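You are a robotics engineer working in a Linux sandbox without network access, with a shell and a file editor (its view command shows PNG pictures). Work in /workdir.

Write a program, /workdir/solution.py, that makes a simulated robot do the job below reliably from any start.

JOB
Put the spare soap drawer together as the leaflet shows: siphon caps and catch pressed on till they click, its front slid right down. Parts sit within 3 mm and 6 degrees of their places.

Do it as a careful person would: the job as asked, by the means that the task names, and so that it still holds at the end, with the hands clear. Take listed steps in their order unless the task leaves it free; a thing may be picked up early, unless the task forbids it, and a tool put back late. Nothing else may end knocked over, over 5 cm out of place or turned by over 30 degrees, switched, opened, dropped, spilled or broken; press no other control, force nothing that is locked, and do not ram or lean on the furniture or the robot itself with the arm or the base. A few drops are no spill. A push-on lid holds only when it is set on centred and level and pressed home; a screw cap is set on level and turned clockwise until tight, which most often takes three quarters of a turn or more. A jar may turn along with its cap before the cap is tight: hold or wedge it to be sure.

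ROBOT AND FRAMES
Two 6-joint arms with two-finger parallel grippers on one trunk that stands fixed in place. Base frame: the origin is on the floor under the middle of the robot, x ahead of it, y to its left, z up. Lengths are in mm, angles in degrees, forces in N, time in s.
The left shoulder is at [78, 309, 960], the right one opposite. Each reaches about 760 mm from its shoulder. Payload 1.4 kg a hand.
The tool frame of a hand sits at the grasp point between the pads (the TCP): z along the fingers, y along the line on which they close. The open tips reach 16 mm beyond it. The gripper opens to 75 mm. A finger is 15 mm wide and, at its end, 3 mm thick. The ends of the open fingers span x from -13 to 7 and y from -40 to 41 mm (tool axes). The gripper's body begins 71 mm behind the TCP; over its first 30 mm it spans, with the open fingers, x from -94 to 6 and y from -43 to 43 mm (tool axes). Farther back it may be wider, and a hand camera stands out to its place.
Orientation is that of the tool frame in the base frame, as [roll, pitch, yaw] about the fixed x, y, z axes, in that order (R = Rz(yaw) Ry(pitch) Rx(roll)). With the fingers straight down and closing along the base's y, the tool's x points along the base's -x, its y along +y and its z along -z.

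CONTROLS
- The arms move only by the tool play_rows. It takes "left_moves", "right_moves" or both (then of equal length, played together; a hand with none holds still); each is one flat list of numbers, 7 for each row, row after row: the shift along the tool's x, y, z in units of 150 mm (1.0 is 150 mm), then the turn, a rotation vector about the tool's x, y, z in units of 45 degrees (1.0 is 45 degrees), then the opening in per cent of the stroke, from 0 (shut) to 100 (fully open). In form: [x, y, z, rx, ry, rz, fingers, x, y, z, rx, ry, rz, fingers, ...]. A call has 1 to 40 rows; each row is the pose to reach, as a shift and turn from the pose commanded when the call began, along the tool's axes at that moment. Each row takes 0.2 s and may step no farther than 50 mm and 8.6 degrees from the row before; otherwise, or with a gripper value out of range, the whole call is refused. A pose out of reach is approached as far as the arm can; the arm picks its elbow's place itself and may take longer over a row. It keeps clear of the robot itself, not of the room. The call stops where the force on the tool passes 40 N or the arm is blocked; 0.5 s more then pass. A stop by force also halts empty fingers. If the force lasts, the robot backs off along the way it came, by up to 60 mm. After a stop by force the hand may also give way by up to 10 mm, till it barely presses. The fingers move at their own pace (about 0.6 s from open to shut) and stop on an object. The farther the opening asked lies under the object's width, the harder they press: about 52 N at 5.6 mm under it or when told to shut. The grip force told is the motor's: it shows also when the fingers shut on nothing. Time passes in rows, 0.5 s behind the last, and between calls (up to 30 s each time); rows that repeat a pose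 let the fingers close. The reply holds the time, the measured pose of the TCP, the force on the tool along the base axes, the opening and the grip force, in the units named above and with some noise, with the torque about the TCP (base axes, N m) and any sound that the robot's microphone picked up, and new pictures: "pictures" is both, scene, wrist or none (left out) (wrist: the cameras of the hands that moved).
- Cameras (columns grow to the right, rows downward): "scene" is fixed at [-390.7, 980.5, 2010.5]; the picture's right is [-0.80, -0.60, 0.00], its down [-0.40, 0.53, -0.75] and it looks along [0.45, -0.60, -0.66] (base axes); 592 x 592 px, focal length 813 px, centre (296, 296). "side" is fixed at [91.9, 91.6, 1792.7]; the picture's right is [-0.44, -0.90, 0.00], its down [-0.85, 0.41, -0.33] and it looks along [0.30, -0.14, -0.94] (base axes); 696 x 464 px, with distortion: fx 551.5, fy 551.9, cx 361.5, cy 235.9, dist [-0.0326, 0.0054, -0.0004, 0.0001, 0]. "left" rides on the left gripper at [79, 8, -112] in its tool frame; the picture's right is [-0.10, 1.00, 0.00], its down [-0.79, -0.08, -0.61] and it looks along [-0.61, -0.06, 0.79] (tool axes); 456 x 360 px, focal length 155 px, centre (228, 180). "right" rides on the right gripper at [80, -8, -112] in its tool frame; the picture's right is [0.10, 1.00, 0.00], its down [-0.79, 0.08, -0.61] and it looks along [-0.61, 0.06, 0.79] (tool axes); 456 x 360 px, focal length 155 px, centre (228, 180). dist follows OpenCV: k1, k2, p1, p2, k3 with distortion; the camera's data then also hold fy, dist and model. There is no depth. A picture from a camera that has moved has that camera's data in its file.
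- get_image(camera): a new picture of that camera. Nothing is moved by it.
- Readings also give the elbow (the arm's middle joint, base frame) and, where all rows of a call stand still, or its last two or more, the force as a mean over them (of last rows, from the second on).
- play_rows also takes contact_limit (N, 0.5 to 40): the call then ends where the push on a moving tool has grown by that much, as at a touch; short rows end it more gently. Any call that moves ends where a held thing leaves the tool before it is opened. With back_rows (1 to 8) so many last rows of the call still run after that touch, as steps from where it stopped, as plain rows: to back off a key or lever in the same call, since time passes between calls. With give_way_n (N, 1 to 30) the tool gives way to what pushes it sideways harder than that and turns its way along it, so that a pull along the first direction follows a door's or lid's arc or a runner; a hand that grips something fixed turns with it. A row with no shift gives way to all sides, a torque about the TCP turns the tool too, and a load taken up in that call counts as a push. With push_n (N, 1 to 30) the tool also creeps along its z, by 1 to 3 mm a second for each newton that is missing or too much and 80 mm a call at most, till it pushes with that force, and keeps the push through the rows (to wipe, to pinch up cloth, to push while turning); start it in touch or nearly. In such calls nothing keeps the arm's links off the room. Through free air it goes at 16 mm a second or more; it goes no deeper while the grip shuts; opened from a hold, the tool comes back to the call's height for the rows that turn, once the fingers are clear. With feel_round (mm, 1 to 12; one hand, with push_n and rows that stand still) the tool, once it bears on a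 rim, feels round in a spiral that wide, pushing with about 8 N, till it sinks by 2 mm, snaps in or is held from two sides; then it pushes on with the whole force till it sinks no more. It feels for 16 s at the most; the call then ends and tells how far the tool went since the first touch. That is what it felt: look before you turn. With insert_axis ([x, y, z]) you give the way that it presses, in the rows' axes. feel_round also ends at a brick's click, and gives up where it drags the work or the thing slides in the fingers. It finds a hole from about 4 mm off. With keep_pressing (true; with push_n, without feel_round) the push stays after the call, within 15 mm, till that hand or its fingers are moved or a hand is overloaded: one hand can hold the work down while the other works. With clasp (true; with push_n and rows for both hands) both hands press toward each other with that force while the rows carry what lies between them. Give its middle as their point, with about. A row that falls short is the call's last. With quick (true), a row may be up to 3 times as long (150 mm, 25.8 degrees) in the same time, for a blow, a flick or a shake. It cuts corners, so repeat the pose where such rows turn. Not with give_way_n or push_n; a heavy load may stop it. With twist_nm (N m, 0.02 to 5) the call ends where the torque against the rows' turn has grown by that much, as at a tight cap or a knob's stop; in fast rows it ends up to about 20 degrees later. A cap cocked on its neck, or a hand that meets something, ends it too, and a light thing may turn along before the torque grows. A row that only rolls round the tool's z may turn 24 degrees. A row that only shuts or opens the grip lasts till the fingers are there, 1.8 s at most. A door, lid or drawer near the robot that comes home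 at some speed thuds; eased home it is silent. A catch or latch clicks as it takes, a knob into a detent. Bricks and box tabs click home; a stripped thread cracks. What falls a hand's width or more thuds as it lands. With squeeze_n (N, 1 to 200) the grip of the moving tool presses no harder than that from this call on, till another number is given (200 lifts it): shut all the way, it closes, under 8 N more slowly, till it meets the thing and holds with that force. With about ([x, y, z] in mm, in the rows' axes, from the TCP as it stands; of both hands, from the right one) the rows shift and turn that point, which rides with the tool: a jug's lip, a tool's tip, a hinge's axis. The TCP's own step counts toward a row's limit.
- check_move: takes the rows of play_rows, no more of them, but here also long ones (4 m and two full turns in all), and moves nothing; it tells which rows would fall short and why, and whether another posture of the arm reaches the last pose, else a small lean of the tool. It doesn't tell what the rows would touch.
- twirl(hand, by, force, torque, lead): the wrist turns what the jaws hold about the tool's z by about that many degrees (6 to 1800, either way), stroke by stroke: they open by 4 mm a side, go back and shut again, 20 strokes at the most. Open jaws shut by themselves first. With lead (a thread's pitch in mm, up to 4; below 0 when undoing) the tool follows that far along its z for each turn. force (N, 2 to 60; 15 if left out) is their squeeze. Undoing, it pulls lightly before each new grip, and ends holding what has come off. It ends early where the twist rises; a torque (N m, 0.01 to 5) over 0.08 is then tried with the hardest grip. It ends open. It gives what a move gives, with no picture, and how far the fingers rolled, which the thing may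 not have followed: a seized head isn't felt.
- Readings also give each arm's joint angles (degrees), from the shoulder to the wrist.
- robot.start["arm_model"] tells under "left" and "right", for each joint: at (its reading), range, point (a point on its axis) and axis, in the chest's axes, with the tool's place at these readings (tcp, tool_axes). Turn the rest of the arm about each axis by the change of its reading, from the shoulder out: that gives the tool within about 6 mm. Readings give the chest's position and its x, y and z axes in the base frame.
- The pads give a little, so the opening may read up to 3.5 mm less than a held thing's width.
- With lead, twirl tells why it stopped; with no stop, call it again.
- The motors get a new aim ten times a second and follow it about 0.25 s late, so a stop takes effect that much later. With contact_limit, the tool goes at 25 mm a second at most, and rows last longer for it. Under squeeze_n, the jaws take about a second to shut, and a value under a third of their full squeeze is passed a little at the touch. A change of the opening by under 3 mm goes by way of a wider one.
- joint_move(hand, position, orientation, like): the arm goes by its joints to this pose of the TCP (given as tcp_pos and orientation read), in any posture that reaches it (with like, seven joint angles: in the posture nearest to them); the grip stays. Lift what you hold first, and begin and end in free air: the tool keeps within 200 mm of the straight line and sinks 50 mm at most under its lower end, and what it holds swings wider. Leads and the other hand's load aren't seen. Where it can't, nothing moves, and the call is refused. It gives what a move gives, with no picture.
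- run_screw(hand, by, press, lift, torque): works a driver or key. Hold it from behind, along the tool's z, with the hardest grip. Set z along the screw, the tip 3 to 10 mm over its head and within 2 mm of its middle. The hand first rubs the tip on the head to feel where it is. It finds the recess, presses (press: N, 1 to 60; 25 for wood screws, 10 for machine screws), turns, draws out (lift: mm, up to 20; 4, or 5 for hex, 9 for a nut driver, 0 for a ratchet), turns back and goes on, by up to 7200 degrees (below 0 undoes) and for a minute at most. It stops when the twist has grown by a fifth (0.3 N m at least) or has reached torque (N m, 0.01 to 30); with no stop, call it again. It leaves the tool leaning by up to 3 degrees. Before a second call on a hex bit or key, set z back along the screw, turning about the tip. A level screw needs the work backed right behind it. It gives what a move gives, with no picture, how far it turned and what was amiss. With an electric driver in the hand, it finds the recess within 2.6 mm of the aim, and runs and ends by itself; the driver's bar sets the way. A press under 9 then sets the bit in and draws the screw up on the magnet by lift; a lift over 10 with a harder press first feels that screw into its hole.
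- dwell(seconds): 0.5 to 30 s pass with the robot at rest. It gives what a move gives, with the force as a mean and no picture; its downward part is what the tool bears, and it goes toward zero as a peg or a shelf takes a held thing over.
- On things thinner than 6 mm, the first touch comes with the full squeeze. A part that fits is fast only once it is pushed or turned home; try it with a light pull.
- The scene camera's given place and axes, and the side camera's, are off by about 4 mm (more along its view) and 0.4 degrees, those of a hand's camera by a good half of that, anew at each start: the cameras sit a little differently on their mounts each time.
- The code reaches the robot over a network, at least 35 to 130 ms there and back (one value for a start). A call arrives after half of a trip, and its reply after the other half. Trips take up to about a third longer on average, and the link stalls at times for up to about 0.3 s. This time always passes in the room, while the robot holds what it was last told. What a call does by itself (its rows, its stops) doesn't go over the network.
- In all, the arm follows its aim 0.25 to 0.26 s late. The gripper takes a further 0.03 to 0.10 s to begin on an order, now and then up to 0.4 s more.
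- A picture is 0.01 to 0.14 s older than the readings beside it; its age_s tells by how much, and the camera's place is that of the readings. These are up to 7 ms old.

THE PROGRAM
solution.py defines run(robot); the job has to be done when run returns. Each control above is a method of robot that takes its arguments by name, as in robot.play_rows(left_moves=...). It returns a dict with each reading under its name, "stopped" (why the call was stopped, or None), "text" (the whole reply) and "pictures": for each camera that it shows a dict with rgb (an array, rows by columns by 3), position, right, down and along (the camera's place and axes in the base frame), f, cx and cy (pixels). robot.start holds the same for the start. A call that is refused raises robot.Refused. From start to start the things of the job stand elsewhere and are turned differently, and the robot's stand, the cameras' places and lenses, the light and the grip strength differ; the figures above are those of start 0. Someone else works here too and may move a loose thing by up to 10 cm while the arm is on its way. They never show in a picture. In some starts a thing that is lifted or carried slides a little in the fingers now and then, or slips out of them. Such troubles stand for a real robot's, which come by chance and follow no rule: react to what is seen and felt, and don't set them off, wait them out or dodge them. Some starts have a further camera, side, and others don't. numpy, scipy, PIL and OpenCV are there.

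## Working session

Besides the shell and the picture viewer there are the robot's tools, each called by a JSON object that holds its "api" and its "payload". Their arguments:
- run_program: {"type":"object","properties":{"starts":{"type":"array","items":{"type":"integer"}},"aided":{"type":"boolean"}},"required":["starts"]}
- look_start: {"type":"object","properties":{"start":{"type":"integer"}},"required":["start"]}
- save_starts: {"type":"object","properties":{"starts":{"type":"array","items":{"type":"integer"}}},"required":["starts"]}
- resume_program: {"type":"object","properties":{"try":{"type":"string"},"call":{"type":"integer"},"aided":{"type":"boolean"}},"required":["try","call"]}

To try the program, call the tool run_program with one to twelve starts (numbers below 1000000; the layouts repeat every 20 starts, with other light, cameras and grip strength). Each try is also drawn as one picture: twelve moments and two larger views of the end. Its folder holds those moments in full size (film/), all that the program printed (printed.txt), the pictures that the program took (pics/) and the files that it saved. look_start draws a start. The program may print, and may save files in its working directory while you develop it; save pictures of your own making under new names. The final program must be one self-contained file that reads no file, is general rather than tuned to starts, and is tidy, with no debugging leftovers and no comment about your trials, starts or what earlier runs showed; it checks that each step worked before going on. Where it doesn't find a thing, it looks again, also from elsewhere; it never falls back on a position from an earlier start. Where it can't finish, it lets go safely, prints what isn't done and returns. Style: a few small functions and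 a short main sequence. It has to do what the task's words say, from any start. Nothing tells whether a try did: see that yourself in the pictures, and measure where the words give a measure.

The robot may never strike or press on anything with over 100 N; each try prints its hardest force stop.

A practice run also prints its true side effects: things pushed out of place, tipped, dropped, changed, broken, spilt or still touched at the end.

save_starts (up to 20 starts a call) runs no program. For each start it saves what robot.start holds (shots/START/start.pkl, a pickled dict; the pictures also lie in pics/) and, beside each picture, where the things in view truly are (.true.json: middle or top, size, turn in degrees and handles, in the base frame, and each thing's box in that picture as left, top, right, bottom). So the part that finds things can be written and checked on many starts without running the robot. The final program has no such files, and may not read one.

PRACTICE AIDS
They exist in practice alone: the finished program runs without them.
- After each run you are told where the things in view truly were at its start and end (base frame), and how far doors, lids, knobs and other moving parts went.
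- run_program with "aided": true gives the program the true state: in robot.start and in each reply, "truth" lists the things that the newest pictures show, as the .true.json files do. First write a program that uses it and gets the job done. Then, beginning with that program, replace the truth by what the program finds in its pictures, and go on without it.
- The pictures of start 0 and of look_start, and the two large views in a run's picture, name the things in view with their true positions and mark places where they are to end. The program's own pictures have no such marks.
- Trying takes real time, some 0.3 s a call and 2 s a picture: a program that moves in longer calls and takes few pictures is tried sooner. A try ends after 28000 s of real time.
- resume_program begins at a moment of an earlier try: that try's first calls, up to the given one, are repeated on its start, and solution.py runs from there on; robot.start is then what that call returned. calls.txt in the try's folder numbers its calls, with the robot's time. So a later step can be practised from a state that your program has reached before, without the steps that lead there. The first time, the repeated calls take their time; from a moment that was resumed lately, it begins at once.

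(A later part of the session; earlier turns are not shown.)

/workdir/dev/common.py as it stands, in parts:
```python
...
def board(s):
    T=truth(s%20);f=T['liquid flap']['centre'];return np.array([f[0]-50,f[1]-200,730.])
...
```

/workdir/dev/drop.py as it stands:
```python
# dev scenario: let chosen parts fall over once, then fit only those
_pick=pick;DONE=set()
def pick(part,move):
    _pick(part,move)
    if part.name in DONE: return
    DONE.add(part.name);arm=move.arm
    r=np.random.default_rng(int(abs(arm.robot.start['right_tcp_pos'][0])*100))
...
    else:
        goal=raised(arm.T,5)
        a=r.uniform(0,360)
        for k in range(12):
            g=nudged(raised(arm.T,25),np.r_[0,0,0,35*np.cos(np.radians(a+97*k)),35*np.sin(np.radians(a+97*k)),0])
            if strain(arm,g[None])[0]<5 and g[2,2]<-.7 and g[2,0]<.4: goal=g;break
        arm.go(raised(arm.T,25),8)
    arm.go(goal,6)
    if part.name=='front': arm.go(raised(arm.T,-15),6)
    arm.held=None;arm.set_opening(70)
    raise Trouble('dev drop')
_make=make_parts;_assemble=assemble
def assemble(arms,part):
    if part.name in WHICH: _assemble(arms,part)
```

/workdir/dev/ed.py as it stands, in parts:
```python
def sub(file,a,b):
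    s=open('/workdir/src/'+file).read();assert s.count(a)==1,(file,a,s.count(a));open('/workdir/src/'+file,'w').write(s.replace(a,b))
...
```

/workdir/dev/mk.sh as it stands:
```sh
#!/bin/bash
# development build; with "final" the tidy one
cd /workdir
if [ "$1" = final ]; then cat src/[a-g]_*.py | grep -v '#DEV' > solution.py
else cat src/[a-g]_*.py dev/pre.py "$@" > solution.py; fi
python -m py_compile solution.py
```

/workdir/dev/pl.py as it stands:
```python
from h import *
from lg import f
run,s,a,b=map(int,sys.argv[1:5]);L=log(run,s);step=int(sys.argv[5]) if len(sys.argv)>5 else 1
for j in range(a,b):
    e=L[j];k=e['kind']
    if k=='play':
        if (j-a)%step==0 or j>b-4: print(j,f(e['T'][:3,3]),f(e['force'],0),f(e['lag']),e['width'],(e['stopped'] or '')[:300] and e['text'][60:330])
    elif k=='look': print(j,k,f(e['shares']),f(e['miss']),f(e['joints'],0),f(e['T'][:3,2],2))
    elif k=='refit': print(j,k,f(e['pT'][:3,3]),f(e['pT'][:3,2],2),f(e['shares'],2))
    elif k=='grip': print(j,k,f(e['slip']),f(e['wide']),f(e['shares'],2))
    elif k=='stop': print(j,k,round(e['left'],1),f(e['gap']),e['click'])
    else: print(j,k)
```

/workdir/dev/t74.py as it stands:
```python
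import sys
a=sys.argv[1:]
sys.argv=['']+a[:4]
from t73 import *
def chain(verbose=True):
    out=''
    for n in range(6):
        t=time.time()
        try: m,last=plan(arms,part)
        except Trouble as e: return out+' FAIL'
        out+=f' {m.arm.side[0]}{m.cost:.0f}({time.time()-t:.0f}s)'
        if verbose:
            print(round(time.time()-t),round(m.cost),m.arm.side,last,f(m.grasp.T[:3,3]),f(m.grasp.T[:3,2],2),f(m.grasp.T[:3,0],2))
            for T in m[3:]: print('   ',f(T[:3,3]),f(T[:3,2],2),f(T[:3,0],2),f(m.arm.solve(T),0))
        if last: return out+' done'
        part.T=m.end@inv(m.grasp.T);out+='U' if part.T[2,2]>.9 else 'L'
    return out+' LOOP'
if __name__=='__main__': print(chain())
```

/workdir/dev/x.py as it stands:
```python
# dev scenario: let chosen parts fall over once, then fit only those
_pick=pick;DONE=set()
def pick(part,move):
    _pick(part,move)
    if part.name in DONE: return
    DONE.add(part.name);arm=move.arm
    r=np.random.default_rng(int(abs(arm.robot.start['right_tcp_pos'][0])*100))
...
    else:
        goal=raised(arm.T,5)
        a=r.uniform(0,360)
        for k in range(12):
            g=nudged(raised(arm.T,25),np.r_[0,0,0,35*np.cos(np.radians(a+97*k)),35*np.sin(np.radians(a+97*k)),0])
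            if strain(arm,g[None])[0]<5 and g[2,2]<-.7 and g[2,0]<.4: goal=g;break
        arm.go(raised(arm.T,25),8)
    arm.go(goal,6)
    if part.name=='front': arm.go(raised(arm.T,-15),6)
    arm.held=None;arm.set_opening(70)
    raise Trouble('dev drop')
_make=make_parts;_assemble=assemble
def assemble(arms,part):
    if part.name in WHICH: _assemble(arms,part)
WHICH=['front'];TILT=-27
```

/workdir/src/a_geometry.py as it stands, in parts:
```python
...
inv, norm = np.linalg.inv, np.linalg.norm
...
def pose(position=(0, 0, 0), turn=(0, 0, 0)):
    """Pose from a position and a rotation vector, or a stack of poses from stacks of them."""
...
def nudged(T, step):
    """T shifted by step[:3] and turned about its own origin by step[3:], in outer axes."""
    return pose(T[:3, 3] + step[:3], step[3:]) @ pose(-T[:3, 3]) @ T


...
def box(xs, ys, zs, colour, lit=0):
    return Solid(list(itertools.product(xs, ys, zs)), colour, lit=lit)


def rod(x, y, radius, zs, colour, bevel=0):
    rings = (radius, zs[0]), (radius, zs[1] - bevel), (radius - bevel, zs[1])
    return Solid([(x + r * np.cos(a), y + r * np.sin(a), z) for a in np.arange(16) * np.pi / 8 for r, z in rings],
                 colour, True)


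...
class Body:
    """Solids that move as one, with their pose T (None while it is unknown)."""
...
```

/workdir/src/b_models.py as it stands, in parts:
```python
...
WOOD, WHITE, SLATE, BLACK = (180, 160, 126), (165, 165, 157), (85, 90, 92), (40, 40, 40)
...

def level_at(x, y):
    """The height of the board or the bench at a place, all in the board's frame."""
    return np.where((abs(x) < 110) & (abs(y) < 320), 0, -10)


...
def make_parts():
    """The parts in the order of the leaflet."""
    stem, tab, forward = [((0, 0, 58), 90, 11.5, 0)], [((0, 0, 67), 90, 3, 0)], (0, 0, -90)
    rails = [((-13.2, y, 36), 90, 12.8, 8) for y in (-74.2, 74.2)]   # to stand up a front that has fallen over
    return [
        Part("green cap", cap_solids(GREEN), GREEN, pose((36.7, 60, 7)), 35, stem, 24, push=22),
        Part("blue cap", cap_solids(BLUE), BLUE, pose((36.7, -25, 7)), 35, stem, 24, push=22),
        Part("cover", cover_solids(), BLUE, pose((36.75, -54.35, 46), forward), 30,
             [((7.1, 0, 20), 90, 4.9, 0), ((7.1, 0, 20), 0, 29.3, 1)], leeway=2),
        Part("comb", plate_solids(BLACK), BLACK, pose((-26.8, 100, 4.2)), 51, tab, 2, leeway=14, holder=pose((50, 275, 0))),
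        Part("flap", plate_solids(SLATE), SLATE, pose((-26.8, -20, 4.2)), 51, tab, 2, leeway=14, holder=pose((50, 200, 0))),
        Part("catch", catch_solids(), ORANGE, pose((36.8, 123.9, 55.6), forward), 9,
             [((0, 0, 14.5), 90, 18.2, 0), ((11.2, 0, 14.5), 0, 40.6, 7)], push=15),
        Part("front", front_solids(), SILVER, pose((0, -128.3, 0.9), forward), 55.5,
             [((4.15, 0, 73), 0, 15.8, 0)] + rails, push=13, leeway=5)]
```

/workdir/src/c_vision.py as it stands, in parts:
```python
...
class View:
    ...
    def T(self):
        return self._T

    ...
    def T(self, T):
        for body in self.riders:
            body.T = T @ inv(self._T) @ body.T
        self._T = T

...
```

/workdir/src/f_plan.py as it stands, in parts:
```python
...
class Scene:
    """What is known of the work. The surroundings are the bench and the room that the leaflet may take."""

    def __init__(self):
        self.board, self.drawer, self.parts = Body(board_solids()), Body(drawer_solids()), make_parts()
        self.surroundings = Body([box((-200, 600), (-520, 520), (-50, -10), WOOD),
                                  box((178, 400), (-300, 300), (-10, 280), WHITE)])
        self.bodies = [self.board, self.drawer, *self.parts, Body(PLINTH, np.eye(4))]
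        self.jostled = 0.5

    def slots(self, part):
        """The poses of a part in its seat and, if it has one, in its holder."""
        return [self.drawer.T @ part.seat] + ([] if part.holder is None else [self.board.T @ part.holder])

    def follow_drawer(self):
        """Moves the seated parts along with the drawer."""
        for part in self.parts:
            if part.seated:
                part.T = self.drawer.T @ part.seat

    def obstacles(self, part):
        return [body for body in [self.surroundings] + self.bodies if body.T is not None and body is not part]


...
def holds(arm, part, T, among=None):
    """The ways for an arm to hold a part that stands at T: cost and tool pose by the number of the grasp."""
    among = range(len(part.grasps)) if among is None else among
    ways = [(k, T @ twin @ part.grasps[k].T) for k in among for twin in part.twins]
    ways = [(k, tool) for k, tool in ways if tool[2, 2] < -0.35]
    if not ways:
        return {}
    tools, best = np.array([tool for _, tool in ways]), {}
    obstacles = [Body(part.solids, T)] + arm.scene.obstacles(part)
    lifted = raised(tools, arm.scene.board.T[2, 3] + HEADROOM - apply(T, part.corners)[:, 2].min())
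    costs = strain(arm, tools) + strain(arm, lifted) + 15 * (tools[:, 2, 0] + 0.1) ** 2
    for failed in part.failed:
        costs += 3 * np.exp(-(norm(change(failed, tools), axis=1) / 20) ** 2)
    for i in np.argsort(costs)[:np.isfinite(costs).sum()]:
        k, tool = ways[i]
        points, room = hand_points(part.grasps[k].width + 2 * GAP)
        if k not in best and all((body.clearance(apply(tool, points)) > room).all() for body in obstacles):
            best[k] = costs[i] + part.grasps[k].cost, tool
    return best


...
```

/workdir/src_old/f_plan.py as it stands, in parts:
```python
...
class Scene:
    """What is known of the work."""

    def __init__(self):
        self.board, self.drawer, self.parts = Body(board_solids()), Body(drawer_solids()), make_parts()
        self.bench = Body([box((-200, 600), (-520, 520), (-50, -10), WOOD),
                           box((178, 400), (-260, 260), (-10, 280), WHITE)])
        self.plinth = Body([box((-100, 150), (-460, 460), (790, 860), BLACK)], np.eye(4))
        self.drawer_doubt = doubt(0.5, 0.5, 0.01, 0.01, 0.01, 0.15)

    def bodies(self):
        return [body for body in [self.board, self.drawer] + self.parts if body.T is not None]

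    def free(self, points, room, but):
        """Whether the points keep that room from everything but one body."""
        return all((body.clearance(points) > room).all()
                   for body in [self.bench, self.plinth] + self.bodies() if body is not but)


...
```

View /workdir/v/a.png

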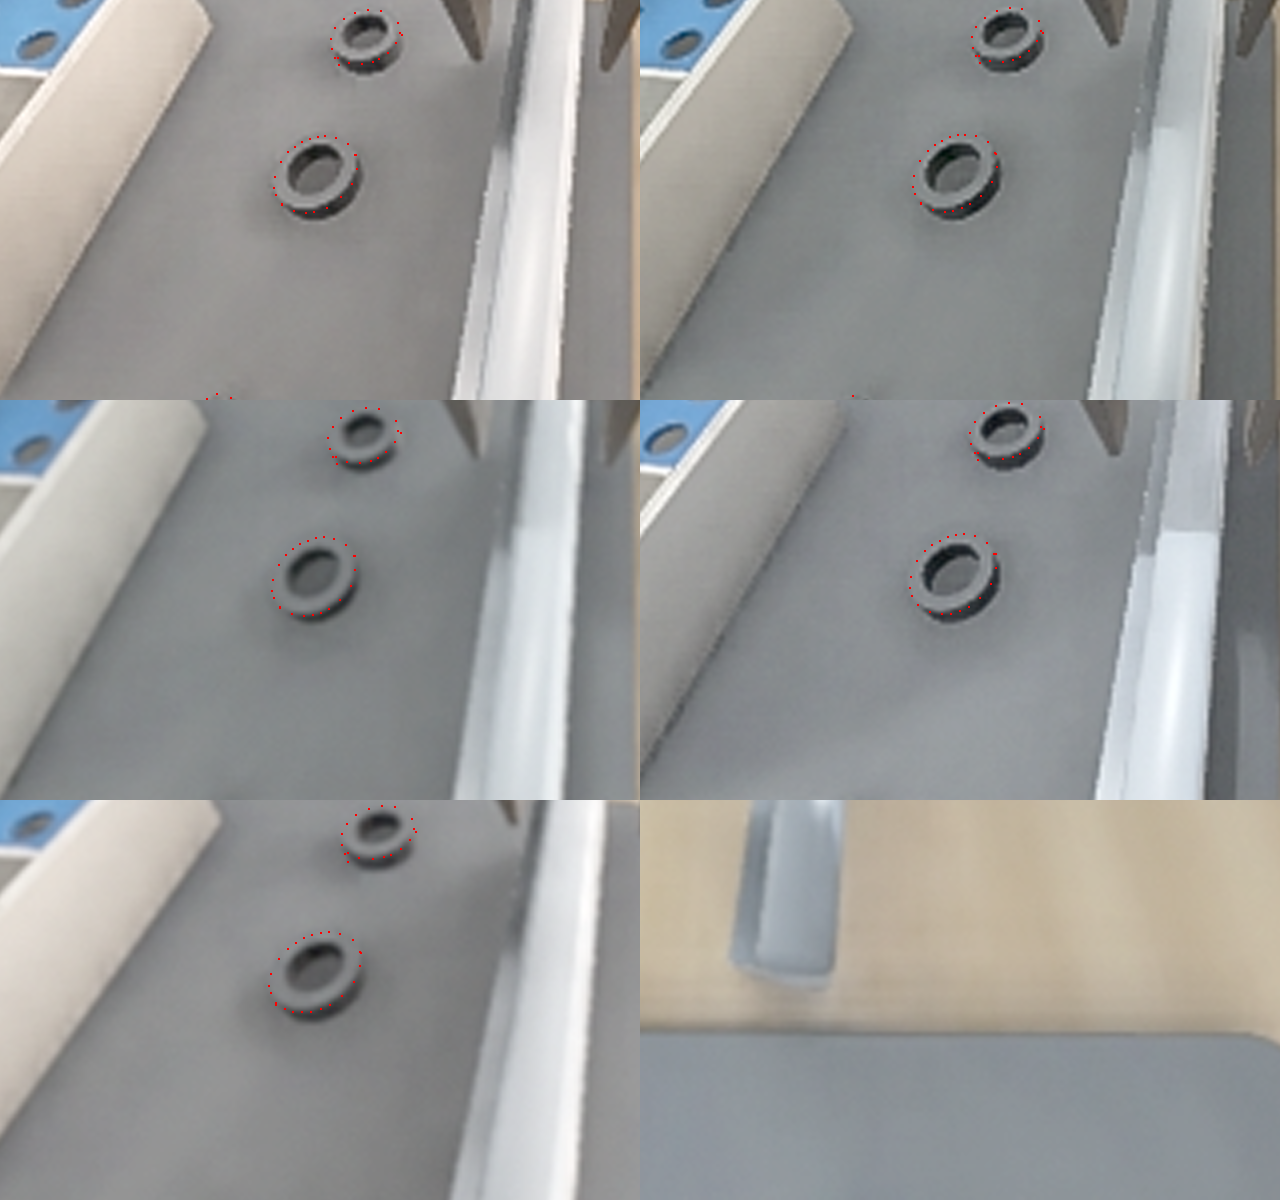

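```bash
cd /workdir/dev && cat > e8.py <<'E'
from ed import *
sub('f_plan.py','''    """What is known of the work. The surroundings are the bench and the room that the leaflet may take."""
''','''    """What is known of the work."""
''')
sub('f_plan.py','''        self.surroundings = Body([box((-200, 600), (-520, 520), (-50, -10), WOOD),
                                  box((178, 400), (-300, 300), (-10, 280), WHITE)])
''','''        self.surroundings = Body(surrounding_solids())
''')
sub('b_models.py','''def level_at(''','''def surrounding_solids():
    """The bench, the room that the leaflet may take and the low stands of caps and catch, in the board's frame."""
    stands = [rod(x, y, radius, (-1, 9), SLATE) for x, y, radius in ((5, -200, 15.5), (70, -200, 15.5), (-70, -194.5, 4))]
    return [box((-200, 600), (-520, 520), (-50, -10), WOOD), box((178, 400), (-300, 300), (-10, 280), WHITE)] + stands


def level_at(''')
E
python e8.py; cat t50.py; time python t50.py 2>&1 | cut -c1-200
```

```text
from h import *
from lg import f
import h
class R: pass
Arm.reaches=lambda *a:True
for s in map(int,sys.argv[1].split(',')):
    r=R();r.start=load(s);sc=Scene();arms=[Arm(r,k,sc) for k in('right','left')];O=board(s);tr=truth(s)
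    sc.board.T=sc.drawer.T=sc.surroundings.T=pose(O);P={p.name:p for p in sc.parts}
    SH={'green cap':'green siphon cap','blue cap':'blue siphon cap','cover':'softener cover','catch':'release catch','front':'drawer front','flap':'liquid flap','comb':'lint comb'}
    for n,p in P.items(): p.T=truepose(tr[SH[n]])
    if s in S9:
        V=list(views9(['L0','L1'],[s]));p=P['cover']
        for v in V: v.scene+=[p]
        best_fit(V,p,[p.T@pose(turn=(a,b,0)) for a in(-15,0,15) for b in (-10,0,10)],LOOSE*2)
    out=[];t=time.time()
    for p in sc.parts:
        for k in range(3):
            try: m,last=plan(arms,p)
            except Trouble: out.append(p.name+' FAIL');break
            cam=apply(m.start,(79,0,-112))
            if p.name=='cover' or m.cost>7 or not last: out.append(f"{p.name[:5]} {m.arm.side[0]}{m.cost:.0f}"+(f" w{m.grasp.width:.0f} z{f(m.start[:3,2])} cam{f(cam,0)}" if p.name=='cover' and k==0 else '')+('' if last else ' >'+f((m.end@inv(m.grasp.T))[:2,3]-O[:2],0)))
            p.T=m.end@inv(m.grasp.T)
            if last: break
    print(s,' | '.join(out),round(time.time()-t),flush=True)
Traceback (most recent call last):
  File "/workdir/dev/t50.py", line 6, in <module>
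    for s in map(int,sys.argv[1].split(',')):
                     ~~~~~~~~^^^
IndexError: list index out of range
real	0m1.610s
user	0m1.385s
sys	0m0.197s
```

```bash
cd /workdir/dev && (python t50.py 0,1,2,3,4,5,6,7,8,9 > /tmp/a.txt 2>&1 &) ; python t50.py 10,11,12,13,14,15,16,17,18,19 2>&1 | sed -E 's/ w[0-9]+ z\[[^]]*\] cam\[[^]]*\]//' | cut -c1-200; sleep 30; sed -E 's/ w[0-9]+ z\[[^]]*\] cam\[[^]]*\]//' /tmp/a.txt | cut -c1-200
```

```text
10 cover l3 >[-148 42] | cover r4 | flap r11 67
11 cover l5 | catch r4 >[56 -349] | catch r7 | front r6 >[-10 -428] 66
12 cover l7 | catch r7 16
13 cover l4 >[-149 218] | cover r7 | flap l8 | catch r7 >[-145 -63] 73
14 cover l5 | catch l7 22
15 cover l4 | front r5 >[80 -417] 44
16 cover l15 >[49 387] | cover l4 | front r5 >[37 -416] 80
17 cover l6 | catch l7 27
18 cover l10 27
19 cover l9 | catch r7 22
0 cover l4 >[-150 88] | cover r4 | flap l11 | catch r4 >[-150 183] | catch l7 | front r6 >[-149 -157] 99
1 cover l11 | catch r7 19
2 cover r4 | front r5 >[-85 -437] 35
3 cover l8 >[12 412] | cover l4 49
4 cover l7 21
5 green r7 | cover l4 >[35 425] | cover l7 | catch l9 60
6 green r7 | cover l7 | catch l9 21
7 cover l4 >[-74 410] | cover l4 67
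8 cover r6 | catch r7 28
9 cover l8 | catch r8 26
```

```bash
cd /workdir && python - <<'E'
s=open('dev/drop.py').read()
s=s.replace("""    if part.name=='front': goal=part.T@pose(turn=(0,TILT,0))@inv(arm.grip)""","""    if part.name=='front': goal=nudged(arm.T,np.r_[0,0,0,part.T[:3,1]*TILT])""")
s=s.replace("""    if part.name in WHICH: _assemble(arms,part)""","""    if part.name in WHICH(arms[0].scene.board.T[:3,3]): _assemble(arms,part)""")
open('dev/drop.py','w').write(s)
E
(cat dev/drop.py; echo "WHICH=lambda p:['front'];TILT=17") > dev/x.py && dev/mk.sh dev/x.py
```

```text
(no output)
```

{"api": "run_program", "payload": {"starts": [1,2,6,8,11,13], "aided": true}}

```text
start 1: the program ran to its end; ended at 799 s after 312 calls; force stops 0; side effects: none; picture: runs/024_start1/film.png
truly, at the start (base frame, mm): softener cover middle [267.0, 222.0, 743.0], turned 70.0 degrees; liquid flap middle [435.0, 120.0, 767.0], turned -90.0 degrees; lint comb middle [435.0, 195.0, 767.0], turned -90.0 degrees; drawer front middle [385.0, -364.0, 769.0], turned -90.0 degrees; blue siphon cap middle [455.0, -280.0, 764.0], turned -90.0 degrees; green siphon cap middle [390.0, -280.0, 764.0], turned -90.0 degrees; release catch middle [344.0, -295.0, 739.0], turned 113.0 degrees; spare soap drawer middle [385.0, -72.0, 762.0], turned -90.0 degrees; dark work board middle [385.0, -80.0, 734.0], turned -90.0 degrees; drawer leaflet middle [628.0, -117.0, 853.0], turned -92.0 degrees
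truly, at the end (base frame, mm): softener cover middle [267.0, 222.0, 743.0], turned 70.0 degrees; liquid flap middle [435.0, 120.0, 767.0], turned -90.0 degrees; lint comb middle [435.0, 195.0, 767.0], turned -90.0 degrees; drawer front middle [385.0, -208.0, 770.0], turned -90.0 degrees; blue siphon cap middle [455.0, -280.0, 764.0], turned -90.0 degrees; green siphon cap middle [390.0, -280.0, 764.0], turned -90.0 degrees; release catch middle [344.0, -295.0, 739.0], turned 113.0 degrees; spare soap drawer middle [385.0, -71.0, 762.0], turned -90.0 degrees; dark work board middle [385.0, -80.0, 734.0], turned -90.0 degrees

start 2: the program ran to its end; ended at 497 s after 226 calls; force stops 0; side effects: none; picture: runs/024_start2/film.png
truly, at the start (base frame, mm): softener cover middle [262.0, 68.0, 741.0], turned 81.0 degrees; liquid flap middle [435.0, 120.0, 767.0], turned -90.0 degrees; lint comb middle [435.0, 195.0, 767.0], turned -90.0 degrees; drawer front middle [383.0, -377.0, 769.0], turned 98.0 degrees; blue siphon cap middle [455.0, -280.0, 764.0], turned -90.0 degrees; green siphon cap middle [390.0, -280.0, 764.0], turned -90.0 degrees; release catch middle [317.0, -280.0, 739.0], turned 144.0 degrees; spare soap drawer middle [385.0, -72.0, 762.0], turned -90.0 degrees; dark work board middle [385.0, -80.0, 734.0], turned -90.0 degrees
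truly, at the end (base frame, mm): softener cover middle [261.0, 68.0, 741.0], turned 81.0 degrees; liquid flap middle [435.0, 120.0, 767.0], turned -90.0 degrees; lint comb middle [435.0, 195.0, 767.0], turned -90.0 degrees; drawer front middle [385.0, -208.0, 770.0], turned -90.0 degrees; blue siphon cap middle [455.0, -280.0, 764.0], turned -90.0 degrees; green siphon cap middle [389.0, -277.0, 765.0], turned -90.0 degrees; release catch middle [317.0, -280.0, 739.0], turned 144.0 degrees; spare soap drawer middle [385.0, -71.0, 762.0], turned -90.0 degrees; dark work board middle [385.0, -80.0, 734.0], turned -90.0 degrees

start 6: the program ran to its end; ended at 527 s after 256 calls; force stops 0; side effects: none; picture: runs/024_start6/film.png
truly, at the start (base frame, mm): softener cover middle [360.0, 225.0, 749.0], turned -23.0 degrees; liquid flap middle [485.0, 220.0, 767.0], turned -90.0 degrees; lint comb middle [485.0, 295.0, 767.0], turned -90.0 degrees; drawer front middle [435.0, -264.0, 769.0], turned -90.0 degrees; blue siphon cap middle [505.0, -180.0, 764.0], turned -90.0 degrees; green siphon cap middle [440.0, -180.0, 764.0], turned -90.0 degrees; release catch middle [365.0, -187.0, 739.0], turned -90.0 degrees
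truly, at the end (base frame, mm): softener cover middle [360.0, 224.0, 749.0], turned -23.0 degrees; liquid flap middle [485.0, 220.0, 767.0], turned -90.0 degrees; lint comb middle [485.0, 295.0, 767.0], turned -90.0 degrees; drawer front middle [436.0, -108.0, 770.0], turned -90.0 degrees; blue siphon cap middle [505.0, -180.0, 764.0], turned -90.0 degrees; green siphon cap middle [440.0, -180.0, 764.0], turned -90.0 degrees; release catch middle [365.0, -186.0, 739.0], turned -90.0 degrees

start 8: the program ran to its end; ended at 744 s after 336 calls; force stops 0; side effects: none; picture: runs/024_start8/film.png
truly, at the start (base frame, mm): softener cover middle [236.0, 14.0, 734.0], turned 90.0 degrees; liquid flap middle [435.0, 170.0, 767.0], turned -90.0 degrees; lint comb middle [435.0, 245.0, 767.0], turned -90.0 degrees; drawer front middle [385.0, -314.0, 769.0], turned -90.0 degrees; blue siphon cap middle [455.0, -230.0, 764.0], turned -90.0 degrees; green siphon cap middle [390.0, -230.0, 764.0], turned -90.0 degrees; release catch middle [315.0, -237.0, 739.0], turned -90.0 degrees; spare soap drawer middle [385.0, -22.0, 762.0], turned -90.0 degrees; dark work board middle [385.0, -30.0, 734.0], turned -90.0 degrees; drawer leaflet middle [662.0, -91.0, 853.0], turned -103.0 degrees
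truly, at the end (base frame, mm): softener cover middle [236.0, 14.0, 734.0], turned 90.0 degrees; liquid flap middle [435.0, 170.0, 767.0], turned -90.0 degrees; lint comb middle [435.0, 245.0, 767.0], turned -90.0 degrees; drawer front middle [385.0, -158.0, 770.0], turned -90.0 degrees; blue siphon cap middle [455.0, -230.0, 764.0], turned -90.0 degrees; green siphon cap middle [390.0, -230.0, 764.0], turned -90.0 degrees; release catch middle [315.0, -236.0, 739.0], turned -90.0 degrees

start 11: the program ran to its end; ended at 490 s after 236 calls; force stops 0; side effects: none; picture: runs/024_start11/film.png
truly, at the start (base frame, mm): softener cover middle [270.0, 316.0, 747.0], turned -74.0 degrees; liquid flap middle [385.0, 220.0, 767.0], turned -90.0 degrees; lint comb middle [385.0, 295.0, 767.0], turned -90.0 degrees; drawer front middle [342.0, -264.0, 769.0], turned 96.0 degrees; blue siphon cap middle [405.0, -180.0, 764.0], turned -90.0 degrees; green siphon cap middle [340.0, -180.0, 764.0], turned -90.0 degrees; release catch middle [278.0, -176.0, 739.0], turned 171.0 degrees; spare soap drawer middle [335.0, 28.0, 762.0], turned -90.0 degrees; dark work board middle [335.0, 20.0, 734.0], turned -90.0 degrees
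truly, at the end (base frame, mm): softener cover middle [270.0, 316.0, 747.0], turned -74.0 degrees; liquid flap middle [385.0, 220.0, 767.0], turned -90.0 degrees; lint comb middle [385.0, 295.0, 767.0], turned -90.0 degrees; drawer front middle [336.0, -108.0, 770.0], turned -90.0 degrees; blue siphon cap middle [405.0, -180.0, 764.0], turned -90.0 degrees; green siphon cap middle [340.0, -180.0, 764.0], turned -90.0 degrees; release catch middle [278.0, -176.0, 739.0], turned 171.0 degrees

start 13: the program ran to its end; ended at 869 s after 423 calls; force stops 0; side effects: none; picture: runs/024_start13/film.png
truly, at the start (base frame, mm): softener cover middle [522.0, 287.0, 740.0], turned 122.0 degrees; liquid flap middle [485.0, 120.0, 767.0], turned -90.0 degrees; lint comb middle [485.0, 195.0, 767.0], turned -90.0 degrees; drawer front middle [435.0, -364.0, 769.0], turned -90.0 degrees; blue siphon cap middle [505.0, -280.0, 764.0], turned -90.0 degrees; green siphon cap middle [440.0, -280.0, 764.0], turned -90.0 degrees; release catch middle [389.0, -288.0, 739.0], turned 29.0 degrees; spare soap drawer middle [435.0, -72.0, 762.0], turned -90.0 degrees; dark work board middle [435.0, -80.0, 734.0], turned -90.0 degrees; drawer leaflet middle [697.0, -100.0, 853.0], turned -84.0 degrees
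truly, at the end (base frame, mm): softener cover middle [522.0, 287.0, 740.0], turned 122.0 degrees; liquid flap middle [485.0, 120.0, 767.0], turned -90.0 degrees; lint comb middle [485.0, 195.0, 767.0], turned -90.0 degrees; drawer front middle [437.0, -207.0, 770.0], turned -90.0 degrees; blue siphon cap middle [505.0, -280.0, 764.0], turned -90.0 degrees; green siphon cap middle [440.0, -280.0, 764.0], turned -90.0 degrees; release catch middle [389.0, -288.0, 739.0], turned 29.0 degrees
```

```bash
cd /workdir/dev; python lg.py 24 '*' | cut -c1-330
```

```text
== start 1 t 799 cpu 399
 <3 board 0.66> F11green:0.75 F12blue :0.75 F14catch:0.85 F15front:0.76 F24cover:0.94t12
#27 front r5: TROUBLE54 dev drop F67front:0.60t90
#70 front r37 STOP:
#119 front r6 STOP: TROUBLE124 it is not where it was F137front:0.63t91
#140 front r24 STOP: r144:0.00 TROUBLE145 it is not where it was F159front:0.73t89
#162 front r23 STOP:
#218 front r39 STOP: G259[-6.3 8.9 0.5]
#275 front r5: s345:-0.5
== start 11 t 490 cpu 228
 <3 board 0.73> F11green:0.74 F12blue :0.68 F14catch:0.86 F15front:0.80 F24cover:0.96t7
#27 front r5 STOP: TROUBLE55 dev drop F68front:0.89t81
#71 front r37 STOP:
#126 front r5 STOP:
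#173 front r5: s245:1.2 seat[0.5 0.4 1.6]
== start 13 t 869 cpu 405
 <3 board 0.80> F11green:0.82 F12blue :0.82 F14catch:0.86 F15front:0.82 F24cover:0.98t5
#27 front r5: TROUBLE63 dev drop F76front:0.75t89
#79 front r23 STOP: G119[-2.1 -1.4 -5.9]
#137 front r37 STOP:
#195 front r5: (left the226) TROUBLE227 stopped in row 1 (right hand): the held thing left the tool; the commanded pose is now the F239front:0.84t89
#242 front r42 STOP:
#297 front r6 STOP: (left the320) TROUBLE321 stopped in row 3 (right hand): the held thing left the tool; the commanded pose is now the F334front:0.89
#337 front r9 STOP: G366[1.9 7.0 -0.4]
#379 front r5: s441:0.1
== start 2 t 497 cpu 224
 <2 board 0.73> F10green:0.84 F11blue :0.72 F13catch:0.91 F14front:0.88 F23cover:0.96t12
#26 front r6 STOP: TROUBLE60 dev drop F73front:0.85t89
#76 front r40 STOP:
#124 front r5 STOP:
#173 front r5: g204[2.4 -0.2 0.5] g215[2.6 -0.1 0.6] s247:-0.5
== start 6 t 527 cpu 216
 <3 board 0.75> F11green:0.72 F12blue :0.83 F14catch:0.75 F15front:0.82 F24cover:0.96t12
#27 front r5: TROUBLE56 dev drop F69front:0.69t90
#72 front r39 STOP:
#131 front r6 STOP:
#177 front r5: s236:53.5 s280:-0.6
== start 8 t 744 cpu 308
 <3 board 0.80> F11green:0.69 F12blue :0.35 F13cover:0.94 F14catch:0.87 F15front:0.83 F33blue :0.75
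#36 front r5: TROUBLE61 dev drop F74front:0.76t89
#77 front r37 STOP:
#128 front r5 STOP: G156[-0.8 5.9 -2.4]
#171 front r5: (left the220) TROUBLE221 stopped in row 1 (right hand): the held thing left the tool; the commanded pose is now the F233front:0.67
#236 front r5 STOP: r250:0.43 r269:0.54
#286 front r8: r302:0.49 TROUBLE315 the fingers missed it F329front:0.82
#332 front r5: s399:-0.1
```

```bash
cd /workdir/dev && python pl.py 24 13 210 227 | cut -c1-170; python pl.py 24 13 310 321 | cut -c1-170; python pl.py 24 8 190 221 | cut -c1-170; python pl.py 24 1 105 125 | cut -c1-150
```

```text
210 [348.5 -417.7 806.1] [1 -0 -2] [-0.2 -0.7 -0.0 -0.0 0.1 -0.3] 27.6 
211 settle
212 [348.3 -418.4 804.0] [-1 0 1] [-0.2 0.4 0.0 -0.1 -0.1 -0.4] 27.6 
213 [348.1 -419.0 802.5] [2 0 1] [-0.1 0.2 0.2 -0.2 -0.2 -0.4] 27.6 
214 [349.1 -418.5 801.1] [-1 1 2] [-0.2 0.2 0.4 -0.2 -0.4 -0.4] 27.6 
215 [348.7 -419.4 800.6] [1 0 -0] [0.0 -0.7 0.2 0.2 -0.3 -0.1] 27.6 
216 [348.7 -418.5 802.2] [2 -2 -0] [0.0 -0.5 0.2 0.3 -0.2 0.2] 27.6 
217 [346.0 -417.4 801.4] [1 -0 0] [0.1 0.5 -0.2 0.2 -0.3 0.1] 27.6 
218 [346.4 -416.6 800.5] [-2 1 1] [0.0 0.3 -0.3 0.1 -0.2 0.1] 27.6 
219 [347.5 -416.5 800.8] [-2 0 0] [-0.2 0.2 -0.3 0.1 -0.3 0.0] 27.6 
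220 [349.3 -417.6 801.5] [1 -0 -1] [-0.1 -0.7 -0.2 0.3 -0.1 0.0] 27.6 
221 settle
222 [349.1 -417.4 801.5] [2 -0 0] [-0.1 -0.6 -0.3 0.3 -0.1 0.1] 15.4 
223 shut
224 [345.5 -415.6 825.1] [-1 -0 -2] [-0.1 -0.8 -0.7 0.6 -0.1 -0.1] 15.4 
225 [343.5 -414.3 909.7] [-3 0 -2] [-0.1 -0.5 -0.1 -0.3 -0.1 -0.1] 0.0 
226 [343.6 -414.2 909.5] [1 -1 -0] [0.0 0.0 0.0 0.0 0.0 0.0] 0.0 0.0] stopped in row 1 (right hand): the held thing left the tool; the commanded pose is now the measured 
310 refit [450.3 -338.5 731.5] [0.00 0.00 1.00] [0.90]
311 [448.6 -333.6 815.0] [2 0 0] [0.1 0.3 0.1 0.1 0.4 0.1] 28.2 
312 settle
313 [448.0 -333.3 813.9] [-2 0 0] [0.1 0.6 -0.1 0.3 0.4 0.0] 28.2 
314 [446.3 -332.9 813.1] [-2 -0 -0] [0.0 0.6 -0.1 -0.3 0.5 -0.1] 28.2 
315 [448.0 -334.0 812.4] [0 0 0] [-0.1 0.8 -0.2 -0.2 0.1 -0.3] 28.2 
316 settle
317 [448.0 -333.9 812.5] [-0 0 1] [-0.1 0.8 -0.2 -0.2 0.1 -0.1] 15.2 
318 shut
319 [444.8 -333.8 834.3] [-1 1 -1] [0.1 -1.4 0.1 -0.2 0.1 0.1] 0.0 
320 [447.4 -334.4 851.8] [1 0 1] [0.0 0.0 0.0 0.0 0.0 0.0] 0.0 0.0] stopped in row 3 (right hand): the held thing left the tool; the commanded pose is now the measured on
190 [389.1 -446.1 798.6] [-1 1 0] [-0.1 0.4 -0.1 -0.4 -0.4 -0.3] 28.1 
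191 [390.1 -446.8 799.1] [-3 0 0] [-0.0 0.3 0.2 -0.7 -0.1 -0.2] 28.1 
192 settle
193 [390.1 -447.0 799.1] [-1 -0 0] [-0.0 0.3 0.1 -0.5 -0.1 -0.1] 15.5 
194 shut
195 [386.8 -443.9 821.8] [-1 -0 -3] [-0.2 -1.0 -0.3 0.0 -0.1 -0.2] 15.5 
196 [383.5 -441.6 901.2] [-1 0 -3] [-0.0 -0.8 -1.1 0.5 0.1 -0.0] 15.5 
197 [378.7 -158.8 908.0] [-5 -1 -2] [0.1 0.2 -0.5 -0.1 -0.2 -0.3] 15.5 
198 [382.3 -157.2 896.9] [0 -0 1] [0.0 0.4 0.3 -0.3 -0.2 -0.2] 15.5 
199 look [0.9 0.9] [0.0 -0.8 1.2 -0.6 -0.3 0.1] [21 23 95 57 92 23] [0.07 -0.00 -1.00]
200 grip [-0.8 -0.4 0.9 0.2 0.0 -0.1] [-0.6 0.4 4.8 -0.2 0.2 -0.2] [0.71 0.78]
201 refit [387.5 -156.3 816.6] [-0.01 0.02 1.00] [0.71]
202 [381.6 -158.1 894.5] [-0 0 -0] [0.0 0.3 0.5 -0.4 -0.5 -0.3] 15.5 
203 [379.2 -156.9 888.1] [0 0 -0] [-0.1 -0.0 0.4 -0.4 -0.4 -0.1] 15.5 
204 [378.4 -158.1 883.6] [0 0 1] [-0.1 0.5 0.1 -0.4 -0.5 0.1] 15.5 
205 [379.2 -156.7 878.5] [-1 0 0] [-0.1 0.2 0.2 -0.5 -0.3 0.2] 15.5 
206 [380.9 -156.5 874.6] [1 0 0] [-0.0 0.1 0.5 -0.5 -0.2 -0.1] 15.5 
207 [378.5 -156.4 869.9] [-1 -0 0] [-0.1 0.1 -0.2 0.0 -0.0 -0.1] 15.5 
208 [378.5 -156.8 869.8] [-1 -1 -2] [-0.1 0.1 -0.5 0.2 0.1 -0.3] 15.5 
209 [380.1 -157.0 872.2] [-2 -1 -1] [0.0 0.1 -0.1 -0.2 0.2 -0.2] 15.5 
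210 settle
211 look [0.9 0.9] [-0.0 0.9 -0.3 0.1 -0.0 0.0] [21 25 98 51 90 23] [0.06 0.01 -1.00]
212 grip [-0.9 -0.3 0.8 0.2 -0.0 -0.0] [-0.8 0.5 4.5 -0.3 0.1 -0.2] [0.75 0.79]
213 refit [383.7 -151.6 790.4] [0.00 -0.00 1.00] [0.75]
214 [381.2 -155.8 871.5] [0 0 -1] [-0.1 0.1 0.1 -0.2 0.2 -0.1] 15.1 
215 [380.6 -155.6 871.4] [2 0 0] [-0.2 0.1 0.4 -0.4 0.1 -0.1] 15.1 
216 [380.9 -156.8 870.6] [0 -0 -0] [-0.1 0.1 0.4 -0.4 0.2 0.0] 15.1 
217 [380.7 -156.5 870.0] [-0 0 0] [-0.2 0.1 0.5 -0.3 0.2 0.0] 15.1 
218 [379.6 -156.4 868.6] [-1 -1 0] [-0.3 0.0 0.2 -0.0 0.1 -0.0] 0.0 
219 settle
220 [379.7 -156.7 868.8] [-0 -0 -0] [0.0 0.0 0.0 0.0 0.0 0.0] 0.0 .0] stopped in row 1 (right hand): the held thing left the tool; the commanded pose is now the measured 
105 refit [506.4 -499.7 745.7] [0.01 0.03 1.00] [0.65]
106 [531.9 -571.6 782.7] [0 -0 -1] [-0.1 0.7 -0.4 0.5 -1.5 0.2] 12.4 
107 [531.2 -569.0 777.5] [0 -1 0] [-0.1 0.6 -0.4 0.0 -1.3 0.4] 12.4 
108 [530.4 -568.7 772.5] [-2 3 -0] [-0.1 0.6 -0.4 -0.7 -1.4 0.5] 12.4 
109 [533.3 -571.1 772.4] [-2 3 2] [-0.1 1.0 -0.5 -0.2 -1.2 0.2] 12.4 
110 [533.5 -571.4 772.2] [-2 3 3] [-0.0 1.3 -0.3 -0.5 -1.1 0.0] 12.4 
111 [533.9 -571.0 771.9] [-1 2 4] [-0.1 1.7 -0.3 -0.5 -1.1 -0.3] 12.4 
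112 [534.5 -572.5 772.5] [-0 0 1] [0.0 0.0 0.1 0.2 -0.2 -0.1] 12.4 
113 [534.5 -571.9 772.7] [-0 0 0] [-0.0 0.1 -0.0 0.2 -0.3 -0.2] 24.8 
114 [519.2 -576.9 775.3] [-0 1 -1] [-0.2 -1.1 -0.2 -0.1 -0.4 -0.2] 24.8 
115 [516.7 -573.4 793.2] [-0 2 -1] [-0.1 -1.2 0.1 -0.4 0.0 0.0] 24.8 
116 [514.5 -570.8 875.7] [-1 2 -1] [-0.0 -0.3 -1.6 1.3 -0.1 -0.6] 24.8 
117 [263.0 -432.6 959.7] [2 -1 1] [0.4 -0.8 0.6 0.2 0.3 0.3] 24.8 
118 [262.5 -431.8 959.8] [1 -1 1] [0.3 -0.6 0.5 0.2 0.4 0.3] 24.8 
119 plan
120 [505.4 -491.2 849.1] [-6 2 -1] [0.4 0.7 -0.4 -0.3 0.6 0.5] 28.1 
121 [508.7 -492.9 845.6] [1 -1 1] [0.4 0.8 0.4 -0.4 0.7 0.6] 28.1 
122 look [0.9 0.0] [-1.2 0.0 -1.1 -0.1 0.6 -0.5] [-23 53 59 59 96 27] [0.14 -0.16 -0.98]
123 refit [520.3 -485.7 716.9] [0.07 0.08 0.99] [0.55]
124 trouble
```

```bash
cd /workdir/dev && python vw.py 24 1 460 3 1:105,123,137,144,159 8:233 && python pl.py 24 1 70 105 | cut -c1-150 | grep -v "^[0-9]* \[" 
```

```text
70 plan
73 look [0.9 0.0] [1.2 1.9 0.1 -0.4 -0.4 0.1] [-36 32 117 47 75 49] [-0.01 0.36 -0.93]
74 refit [385.2 -359.0 741.1] [0.01 -1.00 0.00] [0.79]
77 settle
81 look [1.0 1.0] [0.0 0.0 0.0 0.0 0.0 0.0] [-37 37 118 42 74 49] [0.00 0.37 -0.93]
82 refit [385.9 -359.1 740.6] [0.01 -1.00 0.00] [0.69]
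84 settle
93 settle
97 shut
103 look [0.9 0.6] [-0.3 1.9 -3.4 -0.1 -0.2 0.0] [-43 63 69 28 26 -68] [0.73 0.56 -0.40]
104 grip [0.5 0.6 -0.2 -0.1 0.3 0.2] [0.5 0.7 0.2 -0.3 0.1 0.2] [0.65 0.62]
```

View /workdir/v/a.png

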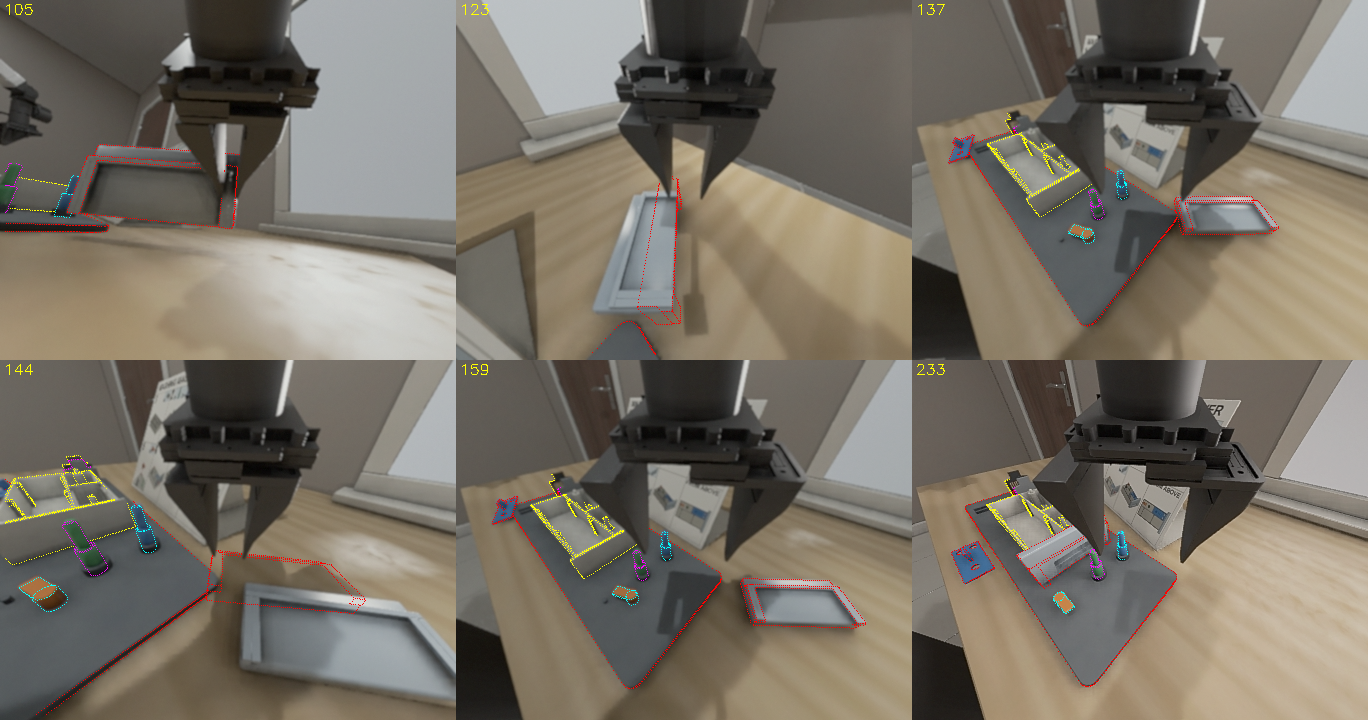

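```bash
cd /workdir && sed -i 's/if tool\[2, 2\] < -0.35\]/if tool[2, 2] < -0.45]/' src/f_plan.py && sed -i 's/((4.15, 0, 73), 0, 15.8, 0)/((4.15, 0, 71), 0, 15.8, 0)/' src/b_models.py && (cat dev/drop.py; echo "WHICH=lambda p:['green cap','blue cap'];TILT=17") > dev/x.py && dev/mk.sh dev/x.py && cd dev && python t74.py 19 2000 775 front
```

```text
[485.0 -73.7 730.3] [335.8 -288.4 736.1] [2.5 78.8 -1.6]
24 25 right False [-25.2 -74.2 36.7] [0.99 0.00 -0.10] [-0.10 0.00 -0.99]
    [363.5 -364.4 766.8] [0.09 0.01 -1.00] [-0.99 0.05 -0.09] [-13 30 119 24 87 -11]
    [488.8 -437.7 757.5] [0.08 0.07 -0.99] [0.76 0.64 0.11] [-27 47 93 36 83 113]
23 38 right False [-19.8 -74.2 46.1] [0.59 -0.00 -0.81] [0.81 -0.00 0.59]
    [481.7 -443.8 752.1] [0.62 0.52 -0.59] [-0.45 -0.38 -0.81] [-34 46 107 4 38 -65]
    [332.2 -369.8 766.3] [-0.22 -0.55 -0.81] [-0.30 -0.75 0.59] [8 44 116 39 119 -55]
1 5 right True [4.1 -2.4 78.9] [0.00 0.07 -1.00] [-0.00 -1.00 -0.07]
    [390.2 -418.4 799.1] [0.06 -0.03 -1.00] [-0.93 0.37 -0.07] [-22 33 104 36 89 -1]
    [484.6 -205.4 810.0] [0.07 -0.00 -1.00] [-1.00 0.00 -0.07] [11 48 76 51 90 10]
 r25(24s)L r38(23s)U r5(1s) done
```

{"api": "run_program", "payload": {"starts": [9,10,12,14], "aided": true}}

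```text
start 9: the program ran to its end; ended at 1026 s after 514 calls; force stops 0; side effects: none; picture: runs/025_start9/film.png
truly, at the start (base frame, mm): softener cover middle [352.0, 304.0, 742.0], turned 100.0 degrees; liquid flap middle [435.0, 170.0, 767.0], turned -90.0 degrees; lint comb middle [435.0, 245.0, 767.0], turned -90.0 degrees; drawer front middle [385.0, -314.0, 769.0], turned -90.0 degrees; blue siphon cap middle [455.0, -230.0, 764.0], turned -90.0 degrees; green siphon cap middle [390.0, -230.0, 764.0], turned -90.0 degrees; release catch middle [308.0, -252.0, 739.0], turned -107.0 degrees; spare soap drawer middle [385.0, -22.0, 762.0], turned -90.0 degrees; dark work board middle [385.0, -30.0, 734.0], turned -90.0 degrees; drawer leaflet middle [626.0, -58.0, 853.0], turned -90.0 degrees
truly, at the end (base frame, mm): softener cover middle [351.0, 306.0, 742.0], turned 99.0 degrees; liquid flap middle [434.0, 170.0, 767.0], turned -90.0 degrees; lint comb middle [434.0, 245.0, 767.0], turned -90.0 degrees; drawer front middle [384.0, -282.0, 744.0], turned -88.0 degrees; blue siphon cap middle [454.0, -229.0, 764.0], turned -93.0 degrees; green siphon cap middle [423.0, 118.0, 740.0], turned 2.0 degrees; release catch middle [312.0, -238.0, 737.0], turned -105.0 degrees
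Stopped: no grasp brings the green cap to its place. Not fitted: green cap, blue cap, cover, comb, flap, catch, front

start 10: the program ran to its end; ended at 487 s after 252 calls; force stops 0; side effects: none; picture: runs/025_start10/film.png
truly, at the start (base frame, mm): softener cover middle [432.0, 218.0, 740.0], turned -22.0 degrees; liquid flap middle [485.0, 70.0, 767.0], turned -90.0 degrees; lint comb middle [485.0, 145.0, 767.0], turned -90.0 degrees; drawer front middle [435.0, -414.0, 769.0], turned -90.0 degrees; blue siphon cap middle [505.0, -330.0, 764.0], turned -90.0 degrees; green siphon cap middle [412.0, -334.0, 764.0], turned -76.0 degrees; release catch middle [365.0, -337.0, 739.0], turned -90.0 degrees; spare soap drawer middle [435.0, -122.0, 762.0], turned -90.0 degrees; dark work board middle [435.0, -130.0, 734.0], turned -90.0 degrees; drawer leaflet middle [699.0, -108.0, 853.0], turned -88.0 degrees
truly, at the end (base frame, mm): softener cover middle [432.0, 218.0, 740.0], turned -22.0 degrees; liquid flap middle [485.0, 70.0, 767.0], turned -90.0 degrees; lint comb middle [485.0, 145.0, 767.0], turned -90.0 degrees; drawer front middle [435.0, -414.0, 769.0], turned -90.0 degrees; blue siphon cap middle [501.0, -283.0, 759.0], turned -87.0 degrees; green siphon cap middle [472.0, -70.0, 772.0], turned -22.0 degrees; release catch middle [365.0, -337.0, 739.0], turned -90.0 degrees; spare soap drawer middle [435.0, -122.0, 762.0], turned -90.0 degrees; dark work board middle [435.0, -130.0, 734.0], turned -90.0 degrees
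Stopped: no grasp brings the blue cap to its place. Not fitted: blue cap, cover, comb, flap, catch, front

start 12: the program ran to its end; ended at 880 s after 430 calls; force stops 0; side effects: none; picture: runs/025_start12/film.png
truly, at the start (base frame, mm): softener cover middle [332.0, 321.0, 741.0], turned -61.0 degrees; liquid flap middle [435.0, 170.0, 767.0], turned -90.0 degrees; lint comb middle [435.0, 245.0, 767.0], turned -90.0 degrees; drawer front middle [385.0, -314.0, 769.0], turned -90.0 degrees; blue siphon cap middle [455.0, -230.0, 764.0], turned -90.0 degrees; green siphon cap middle [390.0, -230.0, 764.0], turned -90.0 degrees; release catch middle [348.0, -237.0, 739.0], turned 121.0 degrees; spare soap drawer middle [385.0, -22.0, 762.0], turned -90.0 degrees; dark work board middle [385.0, -30.0, 734.0], turned -90.0 degrees; drawer leaflet middle [656.0, -113.0, 853.0], turned -91.0 degrees
truly, at the end (base frame, mm): softener cover middle [332.0, 322.0, 741.0], turned -61.0 degrees; liquid flap middle [435.0, 170.0, 767.0], turned -90.0 degrees; lint comb middle [435.0, 245.0, 767.0], turned -90.0 degrees; drawer front middle [399.0, -336.0, 742.0], turned 66.0 degrees; blue siphon cap middle [422.0, -55.0, 772.0], turned -77.0 degrees; green siphon cap middle [421.0, 30.0, 772.0], turned -42.0 degrees; release catch middle [344.0, -234.0, 737.0], turned 122.0 degrees

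start 14: the program ran to its end; ended at 1228 s after 629 calls; force stops 0; side effects: none; picture: runs/025_start14/film.png
truly, at the start (base frame, mm): softener cover middle [473.0, 378.0, 740.0], turned 34.0 degrees; liquid flap middle [435.0, 220.0, 767.0], turned -90.0 degrees; lint comb middle [435.0, 295.0, 767.0], turned -90.0 degrees; drawer front middle [385.0, -264.0, 769.0], turned -90.0 degrees; blue siphon cap middle [455.0, -180.0, 764.0], turned -90.0 degrees; green siphon cap middle [390.0, -180.0, 764.0], turned -90.0 degrees; release catch middle [315.0, -186.0, 739.0], turned -90.0 degrees; spare soap drawer middle [385.0, 29.0, 762.0], turned -90.0 degrees; dark work board middle [385.0, 20.0, 734.0], turned -90.0 degrees
truly, at the end (base frame, mm): softener cover middle [462.0, 479.0, 739.0], turned 4.0 degrees; liquid flap middle [419.0, 334.0, 767.0], turned -86.0 degrees; lint comb middle [413.0, 409.0, 767.0], turned -86.0 degrees; drawer front middle [400.0, -124.0, 744.0], turned -84.0 degrees; blue siphon cap middle [469.0, -57.0, 766.0], turned -85.0 degrees; green siphon cap middle [403.0, 207.0, 768.0], turned -39.0 degrees; release catch middle [328.0, -83.0, 737.0], turned -87.0 degrees; spare soap drawer middle [374.0, 173.0, 762.0], turned -83.0 degrees; dark work board middle [383.0, 131.0, 734.0], turned -86.0 degrees
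Stopped: the green cap would not go into its place. Not fitted: green cap, blue cap, cover, comb, flap, catch, front
```

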